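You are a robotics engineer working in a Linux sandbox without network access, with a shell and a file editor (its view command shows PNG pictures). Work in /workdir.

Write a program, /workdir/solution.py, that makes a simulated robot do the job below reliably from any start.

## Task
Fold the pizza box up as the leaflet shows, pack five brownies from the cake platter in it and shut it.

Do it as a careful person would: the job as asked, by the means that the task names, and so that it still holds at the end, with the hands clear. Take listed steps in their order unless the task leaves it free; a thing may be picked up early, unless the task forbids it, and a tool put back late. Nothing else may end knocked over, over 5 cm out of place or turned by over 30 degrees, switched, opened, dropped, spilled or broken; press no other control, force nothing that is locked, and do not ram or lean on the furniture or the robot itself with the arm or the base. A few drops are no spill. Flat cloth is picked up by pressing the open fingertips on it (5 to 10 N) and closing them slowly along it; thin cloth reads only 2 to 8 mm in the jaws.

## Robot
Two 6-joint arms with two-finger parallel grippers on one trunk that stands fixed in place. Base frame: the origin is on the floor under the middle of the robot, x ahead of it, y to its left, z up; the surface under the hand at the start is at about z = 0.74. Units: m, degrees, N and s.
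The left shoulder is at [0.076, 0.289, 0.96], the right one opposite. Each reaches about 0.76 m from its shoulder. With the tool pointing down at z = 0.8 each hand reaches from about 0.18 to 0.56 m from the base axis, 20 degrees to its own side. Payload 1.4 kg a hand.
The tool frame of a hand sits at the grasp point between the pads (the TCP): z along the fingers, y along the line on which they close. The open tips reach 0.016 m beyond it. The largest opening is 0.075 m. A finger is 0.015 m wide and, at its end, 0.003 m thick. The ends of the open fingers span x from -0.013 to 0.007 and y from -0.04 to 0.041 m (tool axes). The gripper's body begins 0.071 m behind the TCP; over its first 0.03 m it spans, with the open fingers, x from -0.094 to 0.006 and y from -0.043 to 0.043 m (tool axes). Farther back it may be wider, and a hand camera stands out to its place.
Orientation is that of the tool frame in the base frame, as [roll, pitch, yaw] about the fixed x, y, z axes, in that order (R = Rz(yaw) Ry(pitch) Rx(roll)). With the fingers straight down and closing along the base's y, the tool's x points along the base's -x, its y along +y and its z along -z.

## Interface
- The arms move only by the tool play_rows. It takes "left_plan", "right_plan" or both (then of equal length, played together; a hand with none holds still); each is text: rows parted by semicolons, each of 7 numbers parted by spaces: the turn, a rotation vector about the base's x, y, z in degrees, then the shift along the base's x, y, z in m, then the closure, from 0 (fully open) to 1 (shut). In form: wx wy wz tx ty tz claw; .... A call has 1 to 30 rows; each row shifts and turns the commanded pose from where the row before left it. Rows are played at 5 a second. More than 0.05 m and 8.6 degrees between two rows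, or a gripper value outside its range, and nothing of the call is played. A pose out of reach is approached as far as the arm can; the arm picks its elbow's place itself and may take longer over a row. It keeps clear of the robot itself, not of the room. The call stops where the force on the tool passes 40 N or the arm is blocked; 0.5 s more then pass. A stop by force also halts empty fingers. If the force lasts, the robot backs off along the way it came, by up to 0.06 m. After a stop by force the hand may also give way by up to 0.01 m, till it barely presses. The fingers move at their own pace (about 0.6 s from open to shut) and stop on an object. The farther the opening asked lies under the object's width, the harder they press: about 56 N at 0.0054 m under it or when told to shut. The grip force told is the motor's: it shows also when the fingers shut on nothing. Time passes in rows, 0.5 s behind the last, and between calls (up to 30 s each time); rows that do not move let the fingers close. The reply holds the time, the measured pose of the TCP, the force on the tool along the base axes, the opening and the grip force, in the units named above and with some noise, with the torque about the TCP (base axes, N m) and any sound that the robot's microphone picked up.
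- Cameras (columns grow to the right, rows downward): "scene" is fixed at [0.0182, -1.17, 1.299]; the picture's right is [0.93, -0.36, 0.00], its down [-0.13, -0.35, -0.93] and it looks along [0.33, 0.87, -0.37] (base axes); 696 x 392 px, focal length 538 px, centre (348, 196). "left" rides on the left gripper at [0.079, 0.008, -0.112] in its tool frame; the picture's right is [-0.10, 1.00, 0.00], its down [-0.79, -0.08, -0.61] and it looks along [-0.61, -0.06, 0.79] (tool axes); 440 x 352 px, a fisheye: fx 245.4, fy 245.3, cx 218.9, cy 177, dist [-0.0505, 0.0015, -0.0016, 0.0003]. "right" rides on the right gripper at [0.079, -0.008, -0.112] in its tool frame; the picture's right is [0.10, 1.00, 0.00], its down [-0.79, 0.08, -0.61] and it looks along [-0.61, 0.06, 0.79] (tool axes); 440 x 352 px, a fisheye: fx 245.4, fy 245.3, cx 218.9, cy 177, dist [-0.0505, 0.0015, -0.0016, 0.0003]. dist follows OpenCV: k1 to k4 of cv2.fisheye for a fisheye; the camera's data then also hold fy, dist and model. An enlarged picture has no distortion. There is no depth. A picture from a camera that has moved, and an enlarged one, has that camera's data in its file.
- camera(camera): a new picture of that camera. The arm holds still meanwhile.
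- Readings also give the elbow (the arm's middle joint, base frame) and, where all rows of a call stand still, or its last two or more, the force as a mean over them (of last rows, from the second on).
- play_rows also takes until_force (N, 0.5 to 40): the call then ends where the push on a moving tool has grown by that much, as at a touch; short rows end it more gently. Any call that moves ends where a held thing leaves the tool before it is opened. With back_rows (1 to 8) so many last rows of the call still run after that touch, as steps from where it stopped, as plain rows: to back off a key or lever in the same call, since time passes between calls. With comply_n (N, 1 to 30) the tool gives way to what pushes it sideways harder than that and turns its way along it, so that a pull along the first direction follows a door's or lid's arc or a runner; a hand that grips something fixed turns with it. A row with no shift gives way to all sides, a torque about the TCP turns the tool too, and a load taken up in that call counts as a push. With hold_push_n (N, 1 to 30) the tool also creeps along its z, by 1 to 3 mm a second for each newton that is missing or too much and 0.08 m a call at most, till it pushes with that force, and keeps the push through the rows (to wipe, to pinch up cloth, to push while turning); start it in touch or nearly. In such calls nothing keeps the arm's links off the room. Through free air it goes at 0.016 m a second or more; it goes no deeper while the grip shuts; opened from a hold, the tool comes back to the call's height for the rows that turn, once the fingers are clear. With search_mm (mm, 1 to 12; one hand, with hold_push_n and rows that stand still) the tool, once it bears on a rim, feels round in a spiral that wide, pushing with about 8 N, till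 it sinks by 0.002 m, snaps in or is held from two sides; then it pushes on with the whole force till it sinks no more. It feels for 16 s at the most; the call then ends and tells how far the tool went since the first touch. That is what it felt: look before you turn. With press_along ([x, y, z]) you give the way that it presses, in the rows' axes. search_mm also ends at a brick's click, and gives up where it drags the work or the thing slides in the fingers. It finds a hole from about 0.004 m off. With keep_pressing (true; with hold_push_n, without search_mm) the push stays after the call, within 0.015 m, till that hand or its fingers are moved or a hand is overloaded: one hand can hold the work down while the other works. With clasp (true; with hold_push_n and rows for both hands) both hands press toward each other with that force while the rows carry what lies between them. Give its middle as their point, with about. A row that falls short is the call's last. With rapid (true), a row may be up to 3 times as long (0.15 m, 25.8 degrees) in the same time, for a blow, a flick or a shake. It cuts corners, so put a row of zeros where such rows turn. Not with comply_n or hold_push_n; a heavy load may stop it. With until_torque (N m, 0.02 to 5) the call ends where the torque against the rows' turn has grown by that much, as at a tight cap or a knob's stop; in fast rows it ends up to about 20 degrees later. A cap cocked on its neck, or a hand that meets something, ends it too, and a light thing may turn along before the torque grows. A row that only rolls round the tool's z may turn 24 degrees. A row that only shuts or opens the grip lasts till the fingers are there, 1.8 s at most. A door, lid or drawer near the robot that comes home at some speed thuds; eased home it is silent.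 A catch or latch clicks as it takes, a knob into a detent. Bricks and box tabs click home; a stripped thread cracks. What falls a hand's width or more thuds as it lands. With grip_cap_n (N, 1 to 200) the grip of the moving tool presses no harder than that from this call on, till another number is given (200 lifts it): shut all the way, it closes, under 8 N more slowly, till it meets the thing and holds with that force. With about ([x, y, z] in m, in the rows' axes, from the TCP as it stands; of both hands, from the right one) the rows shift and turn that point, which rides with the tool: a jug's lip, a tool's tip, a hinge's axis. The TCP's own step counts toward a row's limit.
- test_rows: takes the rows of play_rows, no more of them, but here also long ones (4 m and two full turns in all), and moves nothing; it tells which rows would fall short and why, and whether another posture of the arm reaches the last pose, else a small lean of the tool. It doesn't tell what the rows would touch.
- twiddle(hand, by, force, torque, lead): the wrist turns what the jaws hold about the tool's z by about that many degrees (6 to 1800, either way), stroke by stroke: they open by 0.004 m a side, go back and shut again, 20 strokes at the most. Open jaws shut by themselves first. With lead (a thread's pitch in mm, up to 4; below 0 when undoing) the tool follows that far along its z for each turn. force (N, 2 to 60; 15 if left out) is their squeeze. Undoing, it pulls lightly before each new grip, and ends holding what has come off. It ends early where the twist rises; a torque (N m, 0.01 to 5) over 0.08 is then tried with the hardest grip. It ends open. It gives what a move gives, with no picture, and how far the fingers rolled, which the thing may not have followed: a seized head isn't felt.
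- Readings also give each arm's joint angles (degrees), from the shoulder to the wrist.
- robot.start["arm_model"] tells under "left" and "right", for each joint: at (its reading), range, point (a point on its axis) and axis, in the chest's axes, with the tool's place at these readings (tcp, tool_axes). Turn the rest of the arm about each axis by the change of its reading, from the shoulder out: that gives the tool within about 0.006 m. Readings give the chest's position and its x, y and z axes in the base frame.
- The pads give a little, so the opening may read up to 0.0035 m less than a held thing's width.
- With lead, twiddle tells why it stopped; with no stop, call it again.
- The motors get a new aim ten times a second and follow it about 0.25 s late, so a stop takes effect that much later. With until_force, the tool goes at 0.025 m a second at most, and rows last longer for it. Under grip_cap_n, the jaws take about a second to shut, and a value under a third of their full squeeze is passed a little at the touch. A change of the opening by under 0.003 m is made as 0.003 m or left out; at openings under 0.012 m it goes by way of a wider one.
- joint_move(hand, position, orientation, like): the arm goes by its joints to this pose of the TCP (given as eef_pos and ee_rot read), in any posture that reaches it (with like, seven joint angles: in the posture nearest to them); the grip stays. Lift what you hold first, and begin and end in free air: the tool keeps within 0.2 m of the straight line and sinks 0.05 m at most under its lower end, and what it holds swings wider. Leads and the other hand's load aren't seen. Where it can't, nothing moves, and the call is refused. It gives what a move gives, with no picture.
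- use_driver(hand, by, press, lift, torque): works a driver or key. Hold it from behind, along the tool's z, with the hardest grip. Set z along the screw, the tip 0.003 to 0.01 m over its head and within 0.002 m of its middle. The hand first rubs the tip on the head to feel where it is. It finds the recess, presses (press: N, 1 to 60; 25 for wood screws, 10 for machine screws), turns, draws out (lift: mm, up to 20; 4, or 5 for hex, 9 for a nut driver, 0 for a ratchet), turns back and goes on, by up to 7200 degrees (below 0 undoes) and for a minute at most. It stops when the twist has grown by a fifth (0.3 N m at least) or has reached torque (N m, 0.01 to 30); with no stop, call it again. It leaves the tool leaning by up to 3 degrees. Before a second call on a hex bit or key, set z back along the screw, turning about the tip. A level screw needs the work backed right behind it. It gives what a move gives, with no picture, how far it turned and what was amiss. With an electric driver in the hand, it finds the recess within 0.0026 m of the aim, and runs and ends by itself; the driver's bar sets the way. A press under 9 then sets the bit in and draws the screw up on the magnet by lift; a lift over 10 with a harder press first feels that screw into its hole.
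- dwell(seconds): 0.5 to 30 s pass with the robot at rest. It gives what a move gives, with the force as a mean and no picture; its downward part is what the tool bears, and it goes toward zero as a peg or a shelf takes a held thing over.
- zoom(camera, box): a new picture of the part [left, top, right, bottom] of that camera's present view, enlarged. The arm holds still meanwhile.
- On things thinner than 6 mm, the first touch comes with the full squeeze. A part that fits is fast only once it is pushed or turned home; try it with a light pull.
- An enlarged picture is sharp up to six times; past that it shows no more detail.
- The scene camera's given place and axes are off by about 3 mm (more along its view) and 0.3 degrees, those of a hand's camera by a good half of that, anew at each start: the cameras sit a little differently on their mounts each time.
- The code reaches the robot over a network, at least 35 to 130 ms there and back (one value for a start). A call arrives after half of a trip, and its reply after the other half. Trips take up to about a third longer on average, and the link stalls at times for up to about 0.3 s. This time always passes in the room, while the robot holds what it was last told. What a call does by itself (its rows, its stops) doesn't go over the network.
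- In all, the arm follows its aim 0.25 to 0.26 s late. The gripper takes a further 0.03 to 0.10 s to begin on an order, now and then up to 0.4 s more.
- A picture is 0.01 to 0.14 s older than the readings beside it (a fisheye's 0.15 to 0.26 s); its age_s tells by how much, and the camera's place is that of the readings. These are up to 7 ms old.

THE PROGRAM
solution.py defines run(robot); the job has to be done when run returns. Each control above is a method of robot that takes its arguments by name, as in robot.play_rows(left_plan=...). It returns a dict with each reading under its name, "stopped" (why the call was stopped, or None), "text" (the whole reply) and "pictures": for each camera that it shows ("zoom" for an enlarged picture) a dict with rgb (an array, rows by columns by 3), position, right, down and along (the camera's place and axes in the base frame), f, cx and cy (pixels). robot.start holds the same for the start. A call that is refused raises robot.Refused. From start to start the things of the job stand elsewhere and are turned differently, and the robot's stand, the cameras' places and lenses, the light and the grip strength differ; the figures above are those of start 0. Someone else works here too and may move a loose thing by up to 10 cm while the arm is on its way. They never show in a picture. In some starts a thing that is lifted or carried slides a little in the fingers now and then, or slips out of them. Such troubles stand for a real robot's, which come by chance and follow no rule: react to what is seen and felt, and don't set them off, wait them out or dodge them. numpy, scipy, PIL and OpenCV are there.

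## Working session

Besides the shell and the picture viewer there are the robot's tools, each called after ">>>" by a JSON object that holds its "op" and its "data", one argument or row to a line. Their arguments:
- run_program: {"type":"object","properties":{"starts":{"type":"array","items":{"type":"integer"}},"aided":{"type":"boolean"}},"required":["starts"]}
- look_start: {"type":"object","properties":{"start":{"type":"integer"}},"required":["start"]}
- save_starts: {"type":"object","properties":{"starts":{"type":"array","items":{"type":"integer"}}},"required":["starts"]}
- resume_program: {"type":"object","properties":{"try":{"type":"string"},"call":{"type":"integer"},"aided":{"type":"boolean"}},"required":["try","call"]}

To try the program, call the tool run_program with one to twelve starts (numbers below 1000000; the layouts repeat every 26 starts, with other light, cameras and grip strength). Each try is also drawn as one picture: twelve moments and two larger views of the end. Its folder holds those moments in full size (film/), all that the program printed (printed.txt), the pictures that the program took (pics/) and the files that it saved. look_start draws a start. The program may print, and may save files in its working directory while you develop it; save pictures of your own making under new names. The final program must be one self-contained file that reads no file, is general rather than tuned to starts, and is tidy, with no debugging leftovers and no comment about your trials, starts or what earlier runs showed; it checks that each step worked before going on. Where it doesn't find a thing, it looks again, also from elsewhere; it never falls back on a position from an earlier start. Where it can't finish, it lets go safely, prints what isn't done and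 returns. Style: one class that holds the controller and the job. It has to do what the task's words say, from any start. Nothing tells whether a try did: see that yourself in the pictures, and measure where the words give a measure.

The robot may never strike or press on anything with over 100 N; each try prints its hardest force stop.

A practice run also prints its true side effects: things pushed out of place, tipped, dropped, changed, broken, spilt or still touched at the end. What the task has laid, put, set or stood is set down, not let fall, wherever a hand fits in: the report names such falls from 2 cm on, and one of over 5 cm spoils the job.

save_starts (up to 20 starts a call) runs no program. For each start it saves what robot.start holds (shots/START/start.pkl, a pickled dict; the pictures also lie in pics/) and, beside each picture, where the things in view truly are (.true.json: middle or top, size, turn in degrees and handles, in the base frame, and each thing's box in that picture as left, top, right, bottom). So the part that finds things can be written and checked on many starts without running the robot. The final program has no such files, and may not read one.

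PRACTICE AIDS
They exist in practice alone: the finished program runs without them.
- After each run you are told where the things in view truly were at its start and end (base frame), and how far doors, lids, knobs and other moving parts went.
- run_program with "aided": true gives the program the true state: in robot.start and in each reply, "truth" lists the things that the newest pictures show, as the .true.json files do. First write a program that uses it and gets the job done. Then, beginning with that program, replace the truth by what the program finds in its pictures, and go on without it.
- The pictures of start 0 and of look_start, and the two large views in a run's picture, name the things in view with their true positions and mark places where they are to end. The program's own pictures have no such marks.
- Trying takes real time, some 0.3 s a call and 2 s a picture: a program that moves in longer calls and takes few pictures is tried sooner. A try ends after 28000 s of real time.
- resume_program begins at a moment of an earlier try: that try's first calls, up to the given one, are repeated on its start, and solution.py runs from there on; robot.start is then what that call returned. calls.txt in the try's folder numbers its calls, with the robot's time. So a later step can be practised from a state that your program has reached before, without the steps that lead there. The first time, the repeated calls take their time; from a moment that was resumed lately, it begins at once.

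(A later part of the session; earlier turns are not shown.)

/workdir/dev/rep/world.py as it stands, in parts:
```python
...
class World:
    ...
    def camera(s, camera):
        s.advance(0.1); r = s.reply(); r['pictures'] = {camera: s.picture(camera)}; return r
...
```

```bash
cd /workdir; cat src/h_pack.py
```

```text
    # ------------------------------------------------------------ packing the brownies

    # Two columns of slots: X, the Y where a brownie comes down, and the Y that it is then moved up to.
    SLOTS = [(x, *ys) for ys in ((-0.045, -0.059), (0.012, -0.009), (0.055, 0.041)) for x in (0.04, -0.04)]
    GENTLE = 2.8                                           # the force that holds a brownie without a dent

    def easiest(self, choices, clear=True, least=-np.inf):
        """The choice whose waypoints are best within reach and clear of the box, or None if none scores the least."""
        rim, best = self.obstacles(), (least, None)
        for choice in sorted(choices, key=lambda choice: choice.cost):
            if 12 - choice.cost > best[0]:
                ways = stack(choice.phases())
                margin = min(self.margin(choice.hand, ways).min(), self.leeway(ways, rim).min() if clear else np.inf)
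                best = max(best, (min(margin, 12, 3 * margin) - choice.cost, choice), key=lambda entry: entry[0])
        return best[1]

    @staticmethod
    def astride(spot, heading, pitch, short, width, up=0.0):
        """The jaws are astride of a brownie that stands on spot, their tips so far short of its middle."""
        tool = attitude(heading, pitch)
        tip = spot + (up + 0.001 + 0.007 * sin(pitch)) * Z - short * turn(Z, heading)[:, 0]
        return Way(tip - tool @ TIP, tool, width, np.zeros(6))

    def pick_ways(self, heading, pitch, short, spot):
        """Waypoints to look at a brownie from higher up and from close by, to stand astride of it and to lift it."""
        at = partial(self.astride, spot, heading, pitch, short)
        return [self.astride(spot, heading, pitch, short + 0.06 * sin(pitch) ** 2, 0.07, 0.11), at(0.07, 0.04), at(0.07), at(0.047, 0.032)]

    def place_ways(self, heading, pitch, short, slot):
        """Waypoints to bring a brownie over a slot, down, up to its neighbour and to let go."""
        origin, axes = self.box_frame()
        down, home = (origin + axes @ vec(slot[0], y, CARD) for y in slot[1:])
        return [self.astride(spot, heading + np.degrees(self.state[BOX][2]), pitch, short, width, up) for spot, width, up in (
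            (down, 0.047, 0.085), (down, 0.047, 0.005), (home, 0.047, 0.004), (home, 0.047, 0.001), (home, 0.062, 0.001))]

    def spot_brownie(self, hand, near, reach):
        """Look for the brownie that is nearest to a spot: its spot and yaw, and how its spot shifts with its height."""
        picture = self.snap(hand)
        found = self.find_brownies(hand, picture, near[2] - TABLE, near[:2], vec(reach, reach))
        found = found[(found[:, 3] > 0.6) & (self.is_inside(found) == self.is_inside(near[None]))]
        if not len(found):
            return None
        x, y, yaw, _ = found[np.linalg.norm(found[:, :2] - near[:2], axis=1).argmin()]
        ray = self.eye(hand, picture, self.state)[0] - vec(x, y, near[2] + BROWNIE[2])
        return vec(x, y, near[2]), yaw, ray / ray[2]

    def pick(self, spot, yaw):
        """Lift the brownie that is near a spot. Tells which hand holds it and how, or None."""
        boxed = self.is_inside(spot[None])[0]              # in the box, its neighbours lie along Y
        for _ in range(3):
            turns = (0,) if spot[0] > self.platter_edge else (0, 90, -90)
            choice = self.easiest([
                Choice(0.12 * pitch + 0.4 * abs(skew) + 500 * short + 0.01 * abs(quarter) + 8 * boxed * abs(cos(yaw + quarter)), hand,
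                       partial(self.pick_ways, yaw + quarter + skew, pitch, short, spot))
                for hand, quarter, skew, pitch, short in product(HANDS, turns, (0, 7, -7, 14, -14), range(8, 57, 6), (0, 0.009))], least=-30)
            if not choice:
                return None
            hand, grip = choice.hand, choice.phases.args[:3]
            self.park(OTHER[hand])
            self.glide(hand, choice.phases()[0], 0.01)
            first = self.spot_brownie(hand, spot, 0.03 if boxed else 0.12)
            if not first:
                return None
            planned, (spot, yaw, slope) = vec(*spot[:2], yaw / 400), first
            if np.abs(planned - [*spot[:2], yaw / 400]).max() > 0.03:
                continue
            self.settle({hand: self.pick_ways(*grip, spot)[1:2]}, 0.004)
            second = self.spot_brownie(hand, spot, 0.04)
            if not second:
                continue
            parallax = second[2] - slope                   # the two views differ if the hand's height is not as reckoned
            rise = np.clip(parallax @ (spot - second[0]) / (parallax @ parallax + 0.1), -0.008, 0.008)
            if np.linalg.norm(spot - second[0] - rise * parallax) > 0.014:
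                continue
            spot = second[0] + second[2] * [rise, rise, np.clip(rise, -0.004, 0.002)]
            _, close, around, up = self.pick_ways(*grip, spot)
            self.settle({hand: [close]}, 0.003)
            self.move({hand: [around]}, step=0.015, still=1)
            self.set_jaws(hand, 0, self.GENTLE)
            if self.width(hand) > 0.0455:                  # they have stalled by rubbing on the platter
                self.set_jaws(hand, 0, self.GENTLE + 1)
            if self.holds(hand):
                self.settle({hand: [gripping(up)]}, 0.008, step=0.02)
                if self.holds(hand):
                    return hand, *grip[1:]
            self.set_jaws(hand, around.width, self.GENTLE)
            self.move({hand: [lifted(around, 0.075)]}, grip_cap_n=200)
        return None

    def set_jaws(self, hand, width, cap):
        """Tell the jaws an opening in one go: part of the way shut, they would squeeze a soft thing too hard."""
        self.move({hand: [self.aim[hand]._replace(width=width)] * 2}, step=1, still=2, grip_cap_n=cap)

    def holds(self, hand):
        return 0.034 < self.width(hand) < 0.053

    def carry_ways(self, start, above, share, height, aside):
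        """Waypoints to carry a brownie at some height to beside the box, with this share of the hand's turn, and then
        over the wall to a waypoint. It crosses the wall from so far aside of that waypoint."""
        origin, axes = self.box_frame()
        along = (above.tcp + above.tool @ TIP - origin) @ axes[:, 1] + aside
        beside = self.way(vec(0.16, along, height), axes.T @ between(start, above, share).tool, above.width)
        begin, over = (lifted(way, max((to.tcp + to.tool @ TIP - way.tcp - way.tool @ TIP)[2], 0))
                       for way, to in ((start, beside), (beside, above)))
        return [between(*ends, part) for ends in ((begin, beside), (over, above)) for part in np.linspace(0, 1, 5)]

    def carry(self, hand, above):
        """Take the brownie that a hand holds to a waypoint over the box. It stays low till it is beside the box."""
        start = self.aim[hand]._replace(width=above.width)
        if self.in_box(hand, TIP)[0][0] > 0.15:
            ways = self.easiest([
                Choice(100 * height + 30 * aside - share, hand, partial(self.carry_ways, start, above, share, height, aside * SIDE[hand]))
                for share, height, aside in product((0, 0.3, 0.6, 1), (0.045, 0.065, 0.09, 0.13), (0, 0.04, 0.08, 0.13, 0.19))]).phases()
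            self.move({hand: [gripping(ways[0]), gripping(ways[4])]})
            over = ways[5]
        else:
            over = self.over_the_box(hand, above)[0]
        if self.holds(hand):
            self.settle({hand: [gripping(over)]}, 0.01, step=0.025)
            self.settle({hand: [gripping(above)]}, 0.005)

    def place(self, hand, picked, short, slot):
        """Set the brownie that a hand holds, picked at some pitch, down in a slot. Tells whether it was held till then."""
        choice = self.easiest([Choice(0.2 * abs(pitch - picked) + 0.1 * pitch, hand, partial(self.place_ways, heading, pitch, short, slot))
                               for heading, pitch in product((90, -90), range(0, 46, 5))])
        above, down, *home, released = choice.phases()
        self.carry(hand, above)
        for ways, step in (([down], 0.02), (home, 0.01)):
            held = self.holds(hand)
            if held:                                       # where the jaws have closed in, the brownie has slid and hangs lower
                sunk = 0.007 * (self.width(hand) < 0.0403)
                self.move({hand: [gripping(lifted(way, sunk)) for way in ways]}, step=step, still=1)
        self.set_jaws(hand, released.width, self.GENTLE)
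        self.move({hand: [lifted(self.aim[hand], 0.08)]}, grip_cap_n=200)
        self.disturb(0.002, 0.5)
        return held

    def on_floor(self, brownies):
        """Where brownies (rows that begin with x, y) are in the box frame."""
        origin, axes = self.box_frame()
        return (brownies[:, :2] - origin[:2]) @ axes[:2, :2]

    def is_inside(self, brownies):
        return np.abs(self.on_floor(brownies)).max(1) < 0.09

    def is_packed(self, brownies):
        """Which brownies lie in one of the box's columns, clear of where the lid's wings and flap go."""
        across, along = self.on_floor(brownies).T
        return (np.abs(np.abs(across) - 0.04) < 0.02) & (np.abs(along + 0.008) < 0.069)

    def look_in(self, hand):
        """The brownies that are seen in the box."""
        choice = self.easiest([Choice(0.1 * pitch + 2 * np.linalg.norm(rotvec_of(attitude(heading) @ self.aim[hand].tool.T)), hand,
                                      lambda tool=attitude(heading, pitch): [self.way(NONE, tool, OPEN, 0.21 * Z)])
                               for heading, pitch in product((90, 45, 0, -45, -90), (0, 10, 20, 30))])
        self.glide(hand, choice.phases()[0])
        found = self.find_brownies(hand, self.look(hand), CARD, self.state[BOX][:2], vec(0.11, 0.11))
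        return found[self.is_inside(found)]

    def note_brownies(self, hand, picture):
        """Add the brownies that a picture shows outside the box to those that are known."""
        for brownie in self.find_brownies(hand, self.without_gripper(hand, picture), PLATTER, vec(0.48, 0), vec(0.3, 0.42)):
            if brownie[3] > 0.6 and not self.is_inside(brownie[None])[0]:
                self.loose = [known for known in self.loose if np.linalg.norm(known[:2] - brownie[:2]) > 0.042] + [brownie]

    def seek_brownies(self):
        """Look over the platter and the table with both hands; if no brownie shows, look along the box's sides, too."""
        self.loose, middle = [], self.state[BOX][0]
        for views in ([(min(self.platter_edge - 0.17, 0.48), 0.1, 0.24, -10, 35), (0.33, 0.1, 0.24, -10, 0)],
                      [(middle + 0.14, 0.19, 0.2, -80, 0), (max(middle - 0.12, 0.27), 0.22, 0.2, -80, 0)]):
            for hand, view in product(HANDS, views):
                self.overhead(hand, *view)
                self.note_brownies(hand, self.snap(hand))
            if self.loose:
                return

    def pack(self):
        """Bring brownies into the box till five are seen in it. One that has slipped in or lies out of line is set down anew."""
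        inside, slipped, self.loose, tidied = np.zeros((0, 4)), np.zeros(0, bool), [], 0
        for _ in range(18):
            settled = self.is_packed(inside) & ~slipped | (tidied > 3)
            taken, astray = self.on_floor(inside[settled]), inside[~settled & (inside[:, 3] > 0.6)]
            free = [slot for slot in self.SLOTS if np.all(np.any(np.abs(taken - slot[:2]) > (0.062, 0.046), 1))]
            if len(taken) >= 5:
                return
            if not self.loose and not len(astray):
                self.seek_brownies()
            self.loose.sort(key=lambda brownie: -brownie[1])
            if not free or not (self.loose or len(astray)):
                break
            x, y, yaw, _ = astray[0] if len(astray) else self.loose.pop()
            tidied += len(astray) > 0
            held = self.pick(vec(x, y, TABLE + (PLATTER if x > self.platter_edge else 0.002)), yaw)
            lost = bool(held) and not self.place(*held, free[0])
            inside = self.look_in(held[0] if held else 'left' if y > 0 else 'right')
            slipped = lost & (np.linalg.norm(self.on_floor(inside)[:, None] - taken, axis=-1).min(1, initial=1) > 0.025)
        if len(inside) < 5:
            raise GiveUp('only %d brownies are in the box' % len(inside))
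```

```bash
cd /workdir; cat > /tmp/seq.py <<'E'
import sys,glob,cv2,numpy as np
d=sys.argv[1]; a,b=int(sys.argv[2]),int(sys.argv[3])
P=sorted(glob.glob('/workdir/runs/'+d+'/pics/*.png'),key=lambda p:int(p.split('/')[-1].split('_')[0]))
rows=[]
for p in P[a:b]:
    im=cv2.imread(p); im=cv2.resize(im[:290,30:410],(285,218)); cv2.putText(im,p.split('/')[-1][:-4],(4,16),0,.5,(0,255,255),2); rows.append(im)
rows+=[0*rows[0]]*(-len(rows)%6)
cv2.imwrite(sys.argv[4],np.concatenate([np.concatenate(rows[i:i+6],1) for i in range(0,len(rows),6)],0))
E
python3 /tmp/seq.py 109_start142 -28 -4 /tmp/a.png; python3 /tmp/seq.py 109_start150 -28 -4 /tmp/b.png
```

```text
(no output)
```

View /tmp/a.png

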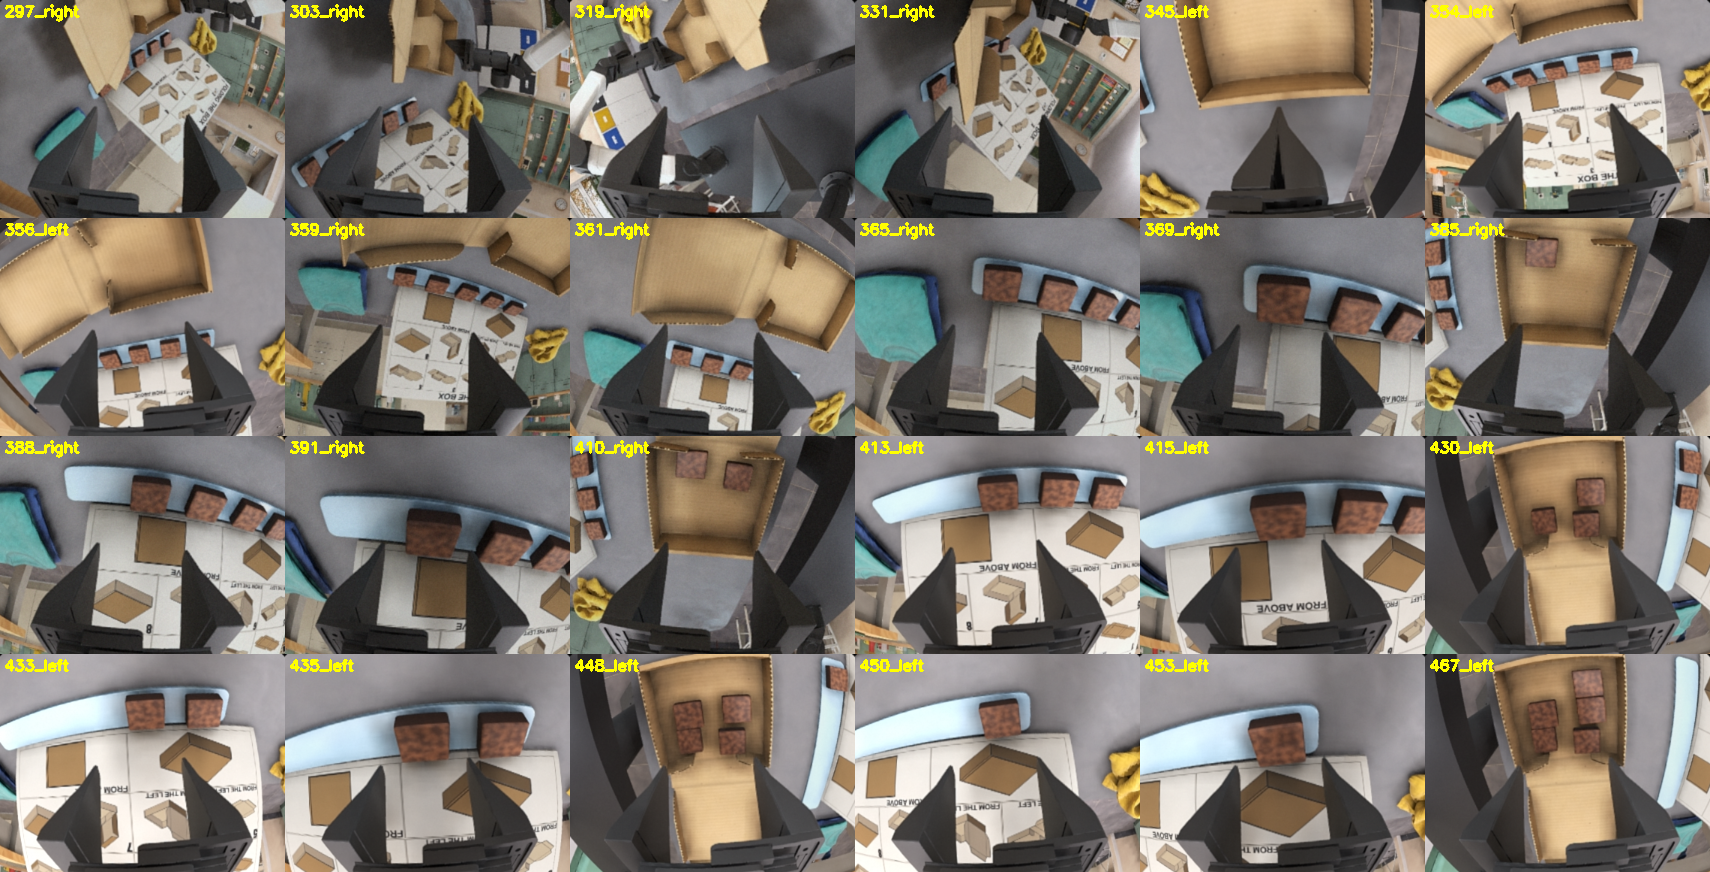

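View /tmp/b.png

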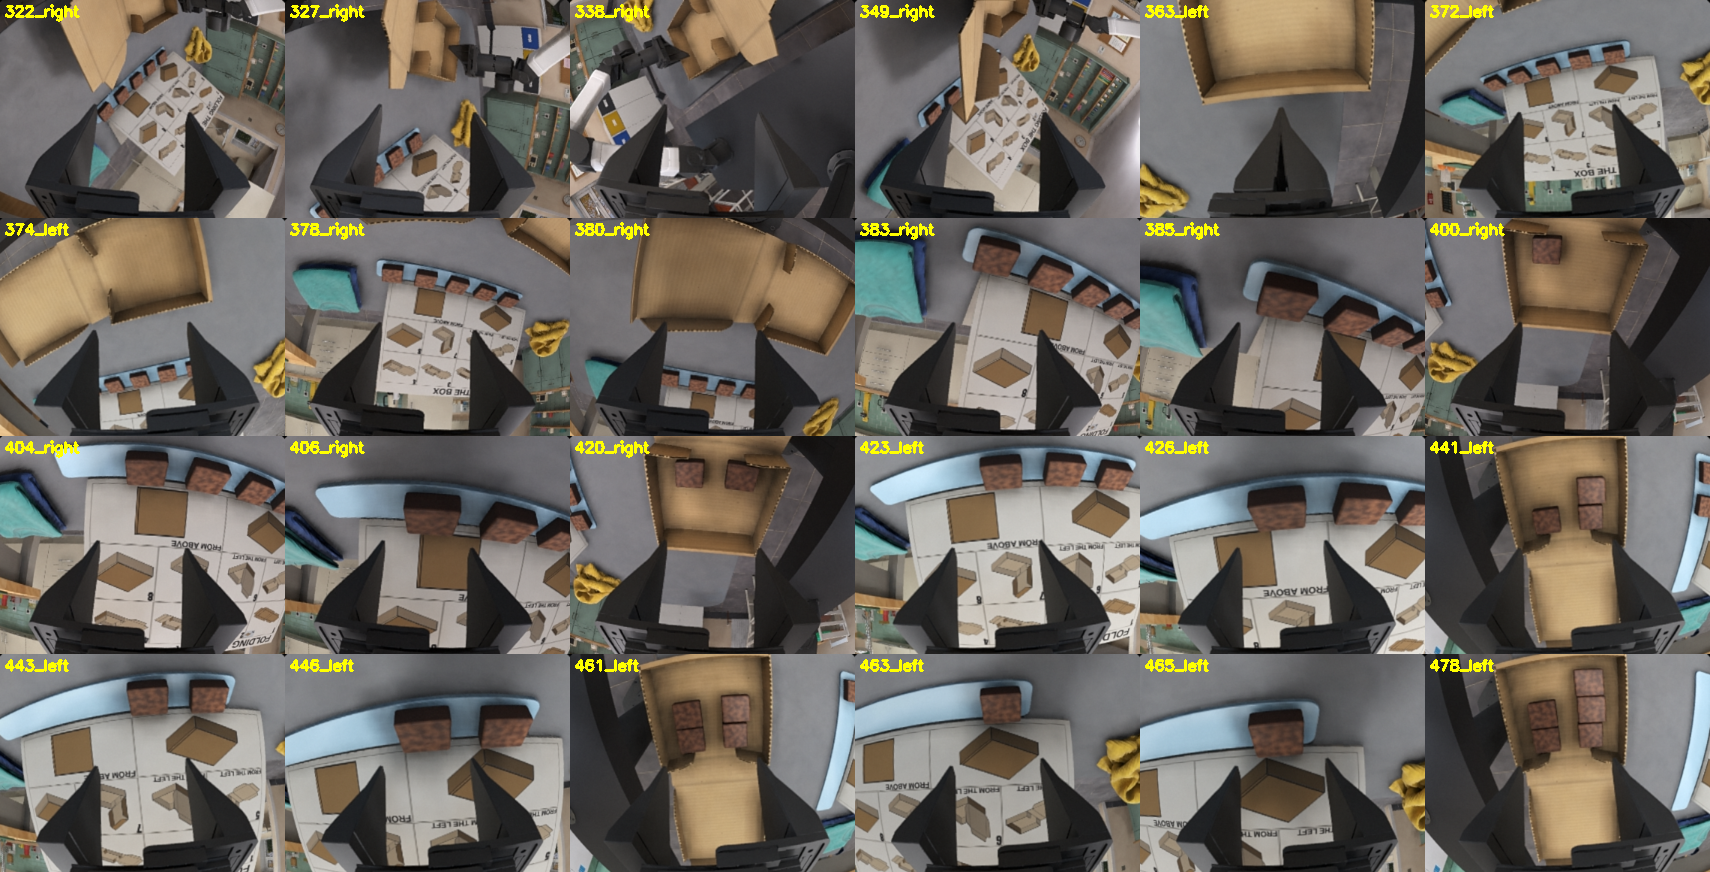

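```bash
cd /workdir; grep -n "def gripping" -A4 src/a_head.py; ls -t /tmp/*.py | head -20 | xargs
```

```text
/tmp/seq.py /tmp/final_v3.py /tmp/job.py /tmp/l9.py /tmp/final_v2.py /tmp/p10.py /tmp/cs.py /tmp/final_v1.py /tmp/p9.py /tmp/p8.py /tmp/p7.py /tmp/gr.py /tmp/gr2.py /tmp/m1.py /tmp/x5.py /tmp/p6.py /tmp/p5.py /tmp/p4.py /tmp/p3.py /tmp/l8.py
```

```bash
cd /workdir; grep -n "gripping" src/[abc]_*.py; grep -n "def gripping" -A4 src/*.py; for f in p10 p9 gr gr2; do echo "== $f"; head -c 2300 /tmp/$f.py; done; echo; grep -n "def row\b" -A26 src/c_move.py; ls -d runs/09[5-9]_* runs/10[0-3]_* | sed 's/runs.//' | xargs
```

```text
src/b_see.py:22:def gripping(way):
src/b_see.py:22:def gripping(way):
src/b_see.py-23-    return way._replace(width=0)
src/b_see.py-24-
src/b_see.py-25-
src/b_see.py-26-def lifted(way, height):
== p10
exec(open('/tmp/sub.py').read())
cut('i_shut.py','    def shut(self):','    # ------------------------------------------------------------ the whole job','''    def lid_is_shut(self):
        """Look whether the lid lies level and hides the brownies."""
        picture = self.inspect({'back wall': (88, 4), 'lid': (80, 12)})
        showing = np.sum(self.find_brownies('left', picture, CARD, self.state[BOX][:2], vec(0.07, 0.07))[:, 3] > 0.65)
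        if showing > 3:
            raise GiveUp('the lid has sprung open')
        return showing < 2 and self.angle('back wall') + self.angle('lid') > 171

    def shut(self):
        """Shut the lid, and press the front wall's tabs home once more."""
        for _ in range(2):
            if not self.lower_lid():
                raise GiveUp('the flap does not go in')
            self.park('right')
            if self.lid_is_shut():
                self.press_wall()
                if self.lid_is_shut():
                    return
        raise GiveUp('the lid does not stay shut')

''')
== p9
exec(open('/tmp/sub.py').read())
sub('g_lid.py','''            for tilt in np.linspace(32, 0, 6):
                self.reset(TILT, np.radians(tilt), 0)
                plans['left'].append(self.wall_grip(press=3))
                plans['right'].append(at(max(38 - 1.2 * tilt, raised), 0, 0.185, 72))
            self.move(plans, step=0.015)
            self.hold_still(14)
            self.move({'right': [at(*step, push=1) for step in self.RISE]}, step=0.02, still=2)
            self.settle({'right': [at(*step) for step in self.RISE[::-1]] + [at(24, 0, along, 72, 0.02) for along in (0.18, 0.235)]},
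''','''            for tilt, *step in ((32, 2, 1, 0.18), (30, 9, 6, 0.14), (28, 15, 9, 0.105), (19, 24, 10, 0.105), (9, 34, 10, 0.105), (0, 44, 10, 0.105)):
                self.reset(TILT, np.radians(tilt), 0)
                plans['left'].append(self.wall_grip(press=3))
                plans['right'].append(at(max(step[0], raised), *step[1:], 72))
            self.move(plans, step=0.015)
            self.hold_still(14)
            self.move({'right': [at(wall, bent, 0.105, lean, push=1.5) for wall, bent, lean in ((62, 10, 70), (80, 10, 68), (92, 16, 64))]},
                      step=0.02, still=2)
            self.settle({'right': [at(*step) for step in self.RISE[-2::-1]] + [at(24, 0, along, 72, 0.02) for along in (0.18, 0.235)]},
''')
sub('g_lid.py','''        """Tip the box, put a finger under its lid, let the box down again and push the lid upright."""''','''        """Tip the box, put a finger under its lid, let the box down again and push the lid upright.
        The finger pushes near the back wall, so that the wall's crease gives way and not the lid's."""''')
== gr
import pickle,numpy as np,glob,re
tot=0;ev=[]
for d in sorted(glob.glob('/workdir/runs/09[0-9]_start*')+glob.glob('/workdir/runs/10[0-2]_start*')):
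  try: T=pickle.load(open(d+'/trace.pkl','rb'))
  except Exception: continue
  st={}
  for n,name,k,r in T:
    if name!='play_rows': continue
    for h in ('left','right'):
      if h+'_plan' not in k: continue
      rows=[x.split() for x in k[h+'_plan'].split(';')]; cl={x[6] for x in rows}
      w,g=r[h+'_grip_width']*1e3,r[h+'_gripper_force']
      if k.get('grip_cap_n',99)<5 and cl=={'1.00000'} and 30<w<50: st[h]=[(n,w,g,len(rows),r['time_s'])]; 
      elif h in st and cl=={'1.00000'}: st[h].append((n,w,g,len(rows),r['time_s']))
      elif h in st:
        s=st.pop(h); tot+=1; s=[x for x in s if x[1]>25]
        if s and (s[0][1]-min(x[1] for x in s)>1.2 or max(x[2] for x in s)>5): ev.append((d[-11:],h[0],s))
print(tot,len(ev))
for d,h,s in ev: print(d,h,s[0][0],' '.join('%.1f/%.0f'%(x[1],x[2]) for x in s))
== gr2
import pickle,numpy as np,glob,sys
for d in sorted(glob.glob('/workdir/runs/%s_start*'%sys.argv[1])):
  T=pickle.load(open(d+'/trace.pkl','rb'))
  st={}; print(d[-11:])
  for n,name,k,r in T:
    if name!='play_rows': continue
    for h in ('left','right'):
      if h+'_plan' not in k: continue
      rows=[x.split() for x in k[h+'_plan'].split(';')]; cl=float(rows[-1][6])
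      w,g=r[h+'_grip_width']*1e3,r[h+'_gripper_force']
      if k.get('grip_cap_n',99)<5 and cl>0.99: st[h]=[(n,w,g)]
      elif h in st and cl>0.3: st[h].append((n,w,g))
      elif h in st:
        s=st.pop(h); print('   ',h[0],s[0][0],' '.join('%.1f/%.1f'%x[1:] for x in s), '| open z=%.0f'%((r[h+'_eef_pos'][2]-.74)*1e3))

96:    def row(self, hand, way, share, by_joints):
97-        """The row that goes on to this share of the leg to a waypoint. It allows for the joints' give and friction."""
98-        partway = between(self.aim[hand], way, share)
99-        if by_joints:
100-            first, last = sum(self.motor_angles(hand, stack([self.aim[hand], way]))[:2])
101-            q, give = first + (last - first) * (1 - np.cos(np.pi * share) + 2 * share) / 4, 0
102-        else:
103-            q, give, _ = self.motor_angles(hand, partway)
104-        lag, change = self.lag[hand], q - self.joints[hand]
105-        most = np.maximum(FRICTION_LAG, np.abs(lag) - 0.2 * np.abs(change))
106-        self.lag[hand] = np.clip(lag + 6 * change, -np.where(lag < 0, most, FRICTION_LAG), np.where(lag > 0, most, FRICTION_LAG))
107-        (from_tcp, from_tool), (tcp, tool) = self.command[hand], forward(self.root[hand], q + give + self.lag[hand])[:2]
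108-        self.joints[hand], self.command[hand] = q, (tcp, tool)
109-        return np.r_[np.degrees(rotvec_of(tool @ from_tool.T)), tcp - from_tcp, np.clip(1 - partway.width / OPEN, 0, 1)]
110-
111-    def move(self, plans, step=0.035, still=0, by_joints=False, **options):
112-        """Play each hand's waypoints, in step with the other's. Tells whether they were played to their end."""
113-        rows, legs = [], []
114-        last = max(map(len, plans.values())) - 1
115-        for leg in range(last + 1):
116-            ends = {hand: ways[min(leg, len(ways) - 1)] for hand, ways in plans.items()}
117-            count = max(self.row_count(hand, end, step, by_joints) for hand, end in ends.items())
118-            easing = [count - 0.25] * bool(still and leg == last)
119-            for share in np.r_[1:count, easing, count] / count:
120-                row = np.array([self.row(hand, end, share, by_joints) for hand, end in ends.items()])
121-                size = max(np.linalg.norm(row[:, :3], axis=1).max() / 8.5, np.linalg.norm(row[:, 3:6], axis=1).max() / 0.049)
122-                parts = int(size / (3 if by_joints else 1)) + 1
095_start52 095_start53 095_start54 095_start55 095_start56 095_start57 095_start58 095_start59 095_start60 095_start61 095_start62 095_start63 096_start64 096_start65 096_start66 096_start67 096_start68 096_start69 096_start70 096_start71 096_start73 096_start74 096_start75 096_start76 097_start61 097_start63 097_start64 097_start68 097_start71 097_start77 097_start78 097_start79 097_start80 097_start81 097_start82 097_start84 098_start61 098_start64 098_start77 098_start80 098_start82 098_start84 098_start85 098_start86 098_start87 098_start88 098_start89 098_start90 099_start79 099_start90 100_start38 100_start90 101_start64 101_start77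 101_start79 101_start88 101_start91 101_start92 101_start93 101_start94 101_start95 101_start96 101_start97 101_start98 102_start30 102_start42 102_start45 102_start47 102_start48 102_start50 102_start88 102_start91 102_start93 102_start95 102_start96 102_start98 103_start26 103_start27 103_start28 103_start29 103_start30 103_start31 103_start32 103_start33 103_start34 103_start35 103_start93 103_start98
```

```bash
cd /workdir; python3 /tmp/gr.py | cut -c1-200 | tail -32; echo; cat /tmp/x5.py | head -50; tail -25 runs/103_start26/solution.py | cut -c1-220
```

```text
097_start84 r 306 44.0/4 44.0/3 44.0/3 44.0/3 44.0/3 44.0/4 40.6/7
097_start84 l 342 44.9/2 44.9/2 45.1/3 41.3/4 41.3/3 41.3/3 41.4/4 41.3/3
098_start61 l 329 41.6/5 41.6/5 37.5/7 37.5/7 37.5/7 37.5/8 37.5/7
098_start64 r 336 45.6/3 44.4/9 41.6/3 41.6/3 41.6/4 41.6/3 41.6/4
098_start80 l 370 44.7/2 44.7/2 41.4/4 41.4/4 41.4/4 41.4/4 41.5/4 41.4/4
098_start86 r 367 44.7/2 44.7/3 44.7/3 44.7/3 44.7/2 41.4/4 41.4/4 41.4/4
098_start86 l 386 40.5/5 40.5/5 40.5/5 40.5/5 40.5/5 40.5/5 40.5/5 40.5/5
098_start87 r 332 44.2/3 42.2/3 42.2/4 42.2/3 42.2/3 42.2/3 42.2/3
098_start90 l 372 41.5/11 40.3/5 40.3/5 40.3/5 40.3/6 40.3/6 40.3/6
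098_start90 l 391 39.8/6 39.8/6 39.8/6 39.8/6 39.8/6 39.8/6 39.8/6 39.8/5
101_start64 r 343 45.2/3 45.2/2 44.8/2 44.8/2 45.2/2 36.0/0
101_start77 l 398 41.0/5 41.0/5 41.0/4 41.0/5 41.0/4 41.0/5 41.0/5 41.0/4
101_start79 r 288 43.4/2 43.4/2 43.4/2 43.4/2 43.4/2 43.4/2 39.5/5
101_start93 r 285 43.5/2 43.5/2 43.5/2 43.5/2 43.5/2 43.5/2 40.2/4 40.2/4
101_start94 l 372 39.6/6 39.6/5 39.6/5 39.6/5 39.6/5 39.6/5 39.6/5 39.6/6
101_start95 r 371 40.0/5 40.0/6 40.0/5 40.0/5 40.0/5 40.0/6 40.0/5 40.0/6 40.0/6 40.0/5
101_start95 l 437 40.3/5 40.3/5 40.3/5 40.3/4 40.3/5 40.3/5 40.3/5 40.3/5
101_start96 r 292 43.6/2 43.6/2 43.6/2 43.6/2 43.6/2 40.3/4 40.3/5
101_start97 r 298 45.0/2 41.6/4 41.6/4 41.6/4 41.6/3 41.6/4 41.6/3 41.6/3 41.6/3
101_start98 l 387 41.6/2 41.6/2 41.6/2 41.6/3 26.0/0
101_start98 l 445 46.5/3 44.7/0 28.6/0
102_start30 r 355 40.0/5 40.0/5 40.0/5 40.0/5 40.0/5 40.0/4 40.0/5 40.2/5
102_start30 l 414 44.7/2 44.1/2 44.1/3 44.0/2 26.6/0
102_start30 l 441 43.5/3 43.5/3 43.5/3 43.5/3 40.0/5 40.2/5
102_start47 r 297 43.5/2 43.5/2 43.5/2 43.5/2 43.5/2 43.5/2 40.2/4 40.2/4
102_start50 l 389 39.6/5 39.6/5 39.6/5 39.6/6 39.6/5 39.6/5 39.6/5
102_start93 r 303 43.5/2 43.5/2 43.5/2 43.5/2 43.5/2 38.9/11 32.9/19
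102_start95 r 349 40.3/5 40.3/5 40.3/5 40.3/5 40.3/5 40.3/5 40.3/5 40.3/5
102_start96 r 313 43.5/2 43.5/2 43.5/2 43.5/2 43.5/2 39.9/5 39.9/6
102_start98 r 326 42.6/2 42.6/2 40.3/4 40.3/4 40.3/4 40.3/4 40.3/4
102_start98 r 345 42.4/3 37.4/6 37.4/6 37.4/6 37.4/6 33.8/8
102_start98 r 362 40.3/3 40.3/4 40.3/3 40.0/2 40.0/2 36.1/4

def pack_exp(j):
    j.go(1); j.let_go()
    j.pack(); j.mark('packed')
def run(robot): main(robot, pack_exp, retire=True)
    def settle(s, plans, tolerance=0.002, **k):
        ok = super().settle(plans, tolerance, **k)
        if not ok: s.say('MISS', *['%s %.0f' % (h[0], 1e3 * np.linalg.norm(s.aim[h].tcp - w[-1].tcp)) for h, w in plans.items()])
        return ok
    def go(s, last=99):
        s.stage = getattr(s, 'stage', 0)
        for name, step in s.steps()[s.stage:last]:
            step(); s.stage += 1; s.mark('stage%d' % s.stage)
            if s.stage == 1: s.say('EDGES table %.3f platter %.3f loose' % (s.table_edge, s.platter_edge), np.array(s.loose) * [1e3, 1e3, 1, 10])
            pickle.dump(s.snaps, open('snaps.pkl', 'wb'))
    def mark(s, tag):
        R = s.robot; m = 'MARK %s #%d t%.0f ' % (tag, R.n, R.t) + ' '.join('%s=%.0f' % (short(n), v) for n, v in R.ang.items() if abs(v) > 1.5); s.say(m); START >= 0 and print(m if tag in ('stop', 'end') else ' '.join(m.
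def main(robot, steps, resume=None, cls=None, retire=False):
    j = (cls or Dev)(robot, resume)
    try: steps(j)
    except GiveUp as e: print('GIVEUP', e); j.say('GIVEUP', e)
    except Exception: print(traceback.format_exc()[-700:]); j.say(traceback.format_exc())
    if retire:
        try: j.mark('stop'); j.retire()
        except Exception: print(traceback.format_exc()[-700:]); j.say(traceback.format_exc())
    j.mark('end'); pickle.dump(j.robot.trace, open('trace.pkl', 'wb')); pickle.dump(j.snaps, open('snaps.pkl', 'wb')); pickle.dump([{**p, 'aim': {h: tuple(w) for h, w in p['aim'].items()}} for p in j.pics], open('pics.pk
def pack_exp(j):
    j.go(1); j.let_go()
    j.pack(); j.mark('packed')
def run(robot): main(robot, pack_exp, retire=True)
```

```bash
cd /workdir; python3 /tmp/gr2.py 103 | cut -c1-130 | head -78; diff <(sed -n '/def pick(/,/def on_floor/p' runs/103_start26/solution.py) <(sed -n '/def pick(/,/def on_floor/p' src/h_pack.py) | grep '^<' | cut -c1-190
```

```text
103_start26
    r 34 41.0/4.0 41.0/3.5 41.0/3.6 41.0/2.9 41.0/3.3 41.0/3.2 41.0/3.3 41.0/3.7 41.0/3.3 | open z=21
    r 54 41.9/3.2 41.9/2.3 41.9/2.5 41.9/3.0 41.9/2.7 41.7/2.8 41.7/2.6 41.7/2.5 41.9/3.3 | open z=22
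    r 74 39.5/5.3 41.7/1.2 41.9/3.1 41.9/1.9 41.9/2.0 41.9/2.3 41.9/2.3 41.9/2.4 41.9/2.2 | open z=21
    l 94 41.0/3.3 41.0/3.5 41.0/3.0 41.0/3.9 41.0/3.1 41.0/3.2 41.0/3.6 41.0/3.2 | open z=24
    l 113 41.1/3.6 41.1/3.6 41.1/3.1 41.1/3.9 41.1/3.6 41.1/3.4 41.1/3.9 41.1/3.3 | open z=20
103_start27
    r 34 39.2/8.9 41.8/2.8 41.8/2.1 41.8/2.1 41.8/2.4 41.8/2.3 41.8/2.6 41.8/2.5 41.4/2.2 | open z=27
    r 55 42.1/2.7 41.0/3.3 41.0/3.4 41.0/3.5 41.0/3.0 41.0/3.4 41.0/4.1 41.0/3.4 | open z=29
    l 74 42.1/2.7 40.3/4.0 40.3/4.4 40.3/4.3 40.3/4.2 40.3/4.6 40.3/4.4 40.3/4.0 40.3/4.8 | open z=26
    l 95 42.1/2.6 41.8/1.0 41.4/2.2 41.8/2.2 41.8/2.8 41.8/2.6 41.8/2.7 41.8/2.8 41.8/2.9 41.4/1.2 | open z=25
    l 115 42.1/3.3 42.1/0.1 41.4/0.1 | open z=59
    l 127 37.4/3.4 41.8/0.7 41.8/0.6 | open z=52
    l 139 38.5/2.5 41.8/1.0 41.8/1.2 | open z=59
    l 164 36.7/2.8 41.0/0.6 41.0/1.6 41.4/2.5 41.4/2.6 41.4/2.5 41.4/2.4 41.4/2.7 41.4/2.5 41.4/1.5 41.0/0.8 | open z=34
103_start28
    r 34 42.8/2.9 39.6/6.3 40.0/7.3 40.0/6.0 40.0/6.3 40.0/6.1 40.0/6.6 40.0/6.8 40.0/6.2 | open z=20
    r 54 42.5/2.9 41.4/4.5 41.4/3.8 41.4/4.2 41.4/4.2 41.4/4.3 41.4/3.9 41.4/3.7 41.4/4.6 | open z=20
    r 73 42.8/3.0 39.2/6.9 40.7/5.3 40.7/4.7 40.7/4.7 40.7/4.8 40.7/4.9 40.7/4.2 40.7/4.5 40.7/5.1 | open z=21
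    r 93 42.8/3.3 41.0/5.1 40.7/5.2 40.7/4.2 40.7/4.3 40.7/4.0 40.7/4.6 40.7/4.5 40.7/4.6 40.7/5.1 | open z=19
    l 114 41.8/3.9 41.8/3.7 41.8/3.5 41.8/4.0 41.8/4.0 41.8/3.9 41.8/3.8 41.8/3.8 41.8/3.5 41.8/4.2 | open z=17
103_start29
    r 34 42.8/2.4 41.9/0.1 41.8/0.0 41.8/1.0 | open z=54
    r 46 39.5/3.0 42.7/0.0 39.7/0.1 | open z=54
    r 57 36.0/4.1 41.0/0.4 41.4/2.5 41.3/2.2 41.5/3.2 41.5/2.8 41.0/0.3 | open z=25
    r 74 37.6/3.0 33.2/9.0 41.9/2.1 41.9/2.3 41.9/2.1 41.8/1.1 | open z=26
    r 90 37.4/3.5 41.9/2.9 41.9/3.0 41.9/3.1 41.9/2.6 41.9/2.5 41.6/1.2 41.8/2.6 | open z=21
    r 108 42.7/2.4 41.9/2.3 42.0/2.5 42.0/2.4 42.0/2.7 42.0/2.9 42.0/3.0 42.0/2.7 42.0/2.5 42.0/3.2 | open z=22
    r 128 41.9/2.7 41.9/2.5 41.9/2.3 41.9/3.0 41.9/2.7 41.9/2.8 41.9/2.5 41.9/2.4 41.9/2.4 | open z=22
    l 149 41.0/3.1 41.0/3.5 41.0/3.0 41.0/3.4 41.0/3.1 41.0/3.6 41.0/3.0 41.0/3.2 | open z=24
    l 170 40.9/3.3 40.9/3.7 40.9/3.6 40.9/3.7 40.9/3.2 40.9/2.7 40.9/3.3 40.9/3.0 40.9/3.0 | open z=24
103_start30
    r 35 41.2/4.1 41.2/4.7 41.2/4.2 41.2/3.6 41.2/3.4 41.2/4.2 41.2/3.6 41.2/3.1 41.2/3.7 41.2/2.9 | open z=26
    r 55 41.2/3.7 41.2/4.1 41.2/3.7 41.2/3.8 41.2/3.9 41.2/3.4 41.2/4.0 41.2/3.5 41.3/3.7 | open z=31
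    l 75 41.2/3.6 41.2/3.1 41.2/3.6 41.2/3.7 41.2/3.6 41.2/3.4 41.2/3.5 41.2/3.9 41.3/3.7 | open z=16
    l 95 42.6/2.6 41.4/4.2 41.3/4.2 41.3/3.7 41.3/3.1 41.3/3.9 41.3/3.5 41.3/3.5 41.3/3.9 41.3/3.9 | open z=18
    l 115 42.8/2.7 39.5/5.7 40.7/4.0 40.7/4.0 40.7/4.2 40.7/4.3 40.7/3.6 40.7/4.3 40.7/3.7 40.7/4.3 | open z=20
103_start31
    r 34 41.4/3.4 41.4/3.2 41.4/2.8 41.4/3.5 41.4/3.2 41.4/2.6 41.4/3.0 41.4/2.7 41.4/2.7 41.3/2.4 | open z=23
    r 54 42.9/1.7 41.8/0.1 41.8/1.0 41.1/0.0 | open z=55
    r 67 37.0/2.7 41.3/0.9 41.8/3.2 41.8/2.5 41.6/2.4 41.8/3.0 41.8/2.6 41.8/2.4 41.4/2.0 41.4/2.4 | open z=24
    r 87 41.4/2.9 41.4/2.0 41.4/2.4 41.4/2.8 41.4/2.5 41.4/2.8 41.4/2.7 41.4/2.8 41.4/2.4 | open z=24
    l 107 41.1/3.2 41.1/3.4 41.1/3.1 41.1/3.0 41.1/2.8 41.1/2.7 41.1/4.0 41.1/3.0 41.1/3.2 | open z=25
    l 128 41.0/3.3 41.0/3.4 41.0/2.2 41.0/3.3 41.0/3.2 41.0/3.2 41.0/3.5 41.0/3.4 | open z=28
103_start32
    r 36 45.8/3.1 39.0/7.0 41.4/5.0 41.4/2.9 41.4/3.3 41.4/3.3 41.4/3.2 41.4/3.5 41.4/3.7 | open z=21
    r 55 45.8/2.8 40.9/4.6 40.9/3.7 40.9/4.6 40.9/4.2 40.9/4.4 40.9/4.9 40.9/4.5 40.9/4.1 | open z=21
    r 76 44.6/2.5 39.7/6.0 39.7/5.4 39.7/5.5 39.7/5.6 39.7/5.9 39.7/6.0 39.7/5.8 39.7/5.9 | open z=22
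    r 95 44.5/2.5 40.3/5.1 40.3/4.9 40.3/5.5 40.3/5.4 40.3/4.9 40.3/5.3 40.3/5.0 40.3/5.1 | open z=22
    l 117 42.8/2.5 41.0/0.2 41.2/1.1 41.2/1.3 41.0/0.0 | open z=71
    l 143 41.4/2.3 41.4/2.1 41.6/3.2 41.6/3.8 41.6/3.1 41.6/2.9 41.6/3.7 41.4/1.7 | open z=32
103_start33
    r 34 43.0/2.4 39.8/6.0 39.8/5.8 39.8/6.1 39.8/6.0 39.8/6.1 39.8/5.7 39.8/6.3 39.8/5.7 39.8/6.0 39.8/6.2 | open z=18
    l 59 43.5/1.8 41.3/4.5 41.3/4.5 41.3/4.6 41.3/4.0 41.3/4.4 41.3/3.6 41.3/3.9 41.3/3.9 41.3/3.6 | open z=30
    l 81 41.5/3.9 41.5/4.0 41.5/4.0 41.5/3.7 41.5/4.0 41.5/3.5 41.5/3.8 41.5/3.5 41.5/4.1 | open z=24
    l 100 41.7/3.7 41.7/3.8 41.7/3.0 41.7/3.6 41.7/3.2 41.7/3.5 41.7/4.0 41.7/3.6 | open z=26
    l 119 42.3/3.2 41.8/3.8 41.8/3.5 41.8/3.5 41.8/3.7 41.8/3.4 41.8/3.7 41.8/4.0 | open z=24
103_start34
    r 34 42.0/3.8 42.0/3.2 42.0/3.0 42.0/2.7 42.0/3.0 42.0/3.2 42.0/3.0 42.0/3.4 | open z=20
    r 53 42.6/2.4 40.3/4.5 41.2/0.5 41.5/1.5 41.2/0.9 | open z=53
    r 72 44.9/1.9 40.9/4.1 40.9/4.0 40.9/4.4 40.9/4.3 40.9/4.7 40.9/4.1 40.9/3.6 40.9/4.6 | open z=19
    r 91 42.6/3.3 41.2/4.4 41.2/3.8 41.2/4.0 41.2/3.3 41.2/3.6 41.2/3.7 41.2/4.1 41.2/4.4 41.2/4.9 | open z=22
    l 113 43.5/2.1 41.2/3.5 41.2/4.3 41.2/4.0 41.2/3.7 41.2/3.9 41.2/3.8 41.2/3.9 41.2/3.9 | open z=31
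    r 141 43.2/3.1 40.9/3.8 40.9/4.7 40.9/4.4 40.9/4.6 40.9/4.7 40.9/4.5 40.9/4.5 40.9/5.4 | open z=21
103_start35
    r 35 42.5/3.0 39.4/6.0 35.1/17.3 41.7/1.4 41.7/1.8 41.7/1.4 41.7/1.3 41.7/2.0 41.7/1.9 41.3/0.7 | open z=24
    r 57 42.5/2.7 42.1/0.7 40.2/4.7 40.2/4.1 40.2/4.7 40.2/4.7 40.2/4.8 40.2/4.5 40.2/4.9 40.2/4.8 | open z=22
    l 78 41.0/3.4 41.0/3.1 41.0/3.7 41.0/3.7 41.0/3.7 41.0/3.7 41.0/3.8 41.0/3.2 41.0/3.9 | open z=24
    l 99 41.0/3.6 41.0/4.0 41.0/3.8 41.0/3.8 41.0/3.4 41.0/4.1 41.0/3.5 41.0/3.5 41.0/3.7 | open z=26
    l 121 42.5/2.3 39.4/5.5 34.3/13.8 41.3/0.9 | open z=55
    l 134 37.1/3.9 41.3/0.9 41.7/2.9 41.7/2.9 41.7/2.5 41.3/2.0 41.7/2.3 41.7/2.8 41.3/1.0 41.3/0.9 | open z=24
103_start93
    r 35 43.5/2.3 41.3/4.6 41.3/3.3 41.3/3.8 41.3/4.1 41.3/3.7 41.3/4.1 41.3/3.9 41.3/4.1 41.0/3.0 | open z=18
    r 55 42.7/2.5 41.6/2.4 41.8/3.0 41.8/3.2 41.8/3.3 41.8/3.2 41.8/3.4 41.6/3.0 41.6/3.7 41.6/2.5 | open z=19
    l 76 40.8/3.8 40.8/3.2 40.8/3.4 40.8/3.2 40.8/3.6 40.8/3.7 40.8/3.4 40.8/3.8 40.8/3.7 | open z=23
    l 97 41.3/3.1 41.3/3.4 41.3/3.3 41.3/2.9 41.3/2.6 41.3/2.6 41.3/2.7 41.3/2.9 | open z=23
    l 116 41.3/3.4 41.3/3.0 41.3/2.5 41.3/3.2 41.3/3.2 41.3/2.7 41.3/3.4 41.3/3.3 41.3/3.5 | open z=30
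103_start98
<             if 0.034 < self.width(hand) < 0.053:
<                 self.set_jaws(hand, self.HOLD)
<                 self.settle({hand: [up]}, 0.008, step=0.02)
<             self.set_jaws(hand, around.width)
<             self.move({hand: [lifted(around, 0.075)]})
<     def set_jaws(self, hand, width, cap=200):
<         return self.reading[hand + '_gripper_force'] > 1.2
<         start = self.aim[hand]
<             self.move({hand: [ways[0], ways[4]]})
<             self.settle({hand: [over]}, 0.01, step=0.025)
<             self.settle({hand: [above]}, 0.005)
<         if self.holds(hand):
<             self.move({hand: [down]}, step=0.02, still=1)
<         held = self.holds(hand)
<         if held:
<             self.move({hand: home}, step=0.01, still=1)
<         self.set_jaws(hand, released.width)
<         self.move({hand: [lifted(self.aim[hand], 0.08)]})
```

```bash
cd /workdir; cat > /tmp/ct.py <<'E'
import sys
for d in sys.argv[1:]:
    L=[l.split() for l in open('runs/%s/calls.txt'%d)]
    cams=[i for i,l in enumerate(L) if l[3]=='camera']
    print(d)
    for a,b in zip(cams[-19:-4],cams[-18:-3]):
        if b-a>8: print('  ',L[a][0],'cam |',' '.join('%s:%.1f'%(L[i][0],float(L[i][1])-float(L[i-1][1])) for i in range(a+1,b)))
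E
python3 /tmp/ct.py 109_start142 109_start150 109_start146; cat > solution.py <<'E'
def run(robot):
    s = robot.start
    print({k: s[k] for k in s if 'grip' in k or 'contact_force' in k or 'eef_pos' in k or k == 'stopped'})
    for t in robot.camera(camera='scene').get('truth') or []:
        if 'brownie' in t['name']:
            print(t)
E
```

```text
109_start142
   322 cam | 323:1.3 324:1.3 325:1.6 326:3.2 327:1.5 328:3.7 329:1.4 330:1.2 331:2.1 332:1.8 333:1.7 334:1.8 335:1.2 336:1.7
   343 cam | 344:1.4 345:1.6 346:1.7 347:1.8 348:3.1 349:2.2 350:1.1 351:1.5 352:4.1 353:1.4 354:2.4 355:1.3 356:1.8 357:1.6 358:1.9 359:1.2 360:1.9
   366 cam | 367:1.3 368:1.6 369:3.0 370:1.5 371:1.2 372:3.7 373:1.4 374:1.9 375:2.0 376:1.8 377:1.9 378:1.2 379:1.9
   385 cam | 386:1.3 387:1.6 388:3.2 389:1.5 390:3.6 391:1.5 392:2.2 393:2.0 394:1.9 395:1.8 396:1.3 397:1.8
   403 cam | 404:1.5 405:1.7 406:3.2 407:1.4 408:3.7 409:1.4 410:1.9 411:1.8 412:1.7 413:1.8 414:1.2 415:1.9
109_start150
   335 cam | 336:1.2 337:1.3 338:1.6 339:2.9 340:1.4 341:2.5 342:1.4 343:1.3 344:2.8 345:2.3 346:2.2 347:1.8 348:1.3 349:2.0
   355 cam | 356:1.2 357:1.7 358:3.0 359:1.5 360:1.2 361:2.9 362:1.3 363:2.2 364:1.8 365:1.7 366:1.8 367:1.2 368:2.1
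   375 cam | 376:1.3 377:1.2 378:1.7 379:3.2 380:1.4 381:3.7 382:1.4 383:1.9 384:2.0 385:1.8 386:1.9 387:1.2 388:2.3
   394 cam | 395:1.2 396:1.7 397:3.4 398:1.4 399:1.3 400:3.6 401:1.5 402:2.2 403:2.0 404:1.9 405:1.8 406:1.3 407:2.2
   412 cam | 413:1.3 414:1.6 415:3.3 416:1.4 417:3.8 418:1.5 419:1.8 420:2.1 421:1.6 422:1.8 423:1.5 424:2.2
109_start146
   308 cam | 309:1.2 310:1.7 311:3.2 312:1.3 313:1.2 314:2.2 315:1.4 316:3.0 317:2.0 318:1.6 319:2.1 320:1.2 321:2.2
   327 cam | 328:1.2 329:1.6 330:3.4 331:1.4 332:1.2 333:2.1 334:1.4 335:3.8 336:1.7 337:1.6 338:1.8 339:1.2 340:2.5
   348 cam | 349:1.2 350:1.2 351:1.6 352:3.0 353:1.4 354:1.1 355:3.6 356:1.4 357:1.8 358:1.8 359:1.7 360:1.8 361:1.2 362:2.4
   367 cam | 368:1.2 369:1.6 370:2.9 371:1.4 372:1.2 373:3.6 374:1.3 375:2.2 376:2.0 377:1.8 378:1.8 379:1.1 380:1.8
   386 cam | 387:1.2 388:1.6 389:3.0 390:1.3 391:1.2 392:3.8 393:1.4 394:1.8 395:1.9 396:1.6 397:2.0 398:1.2 399:1.8
```

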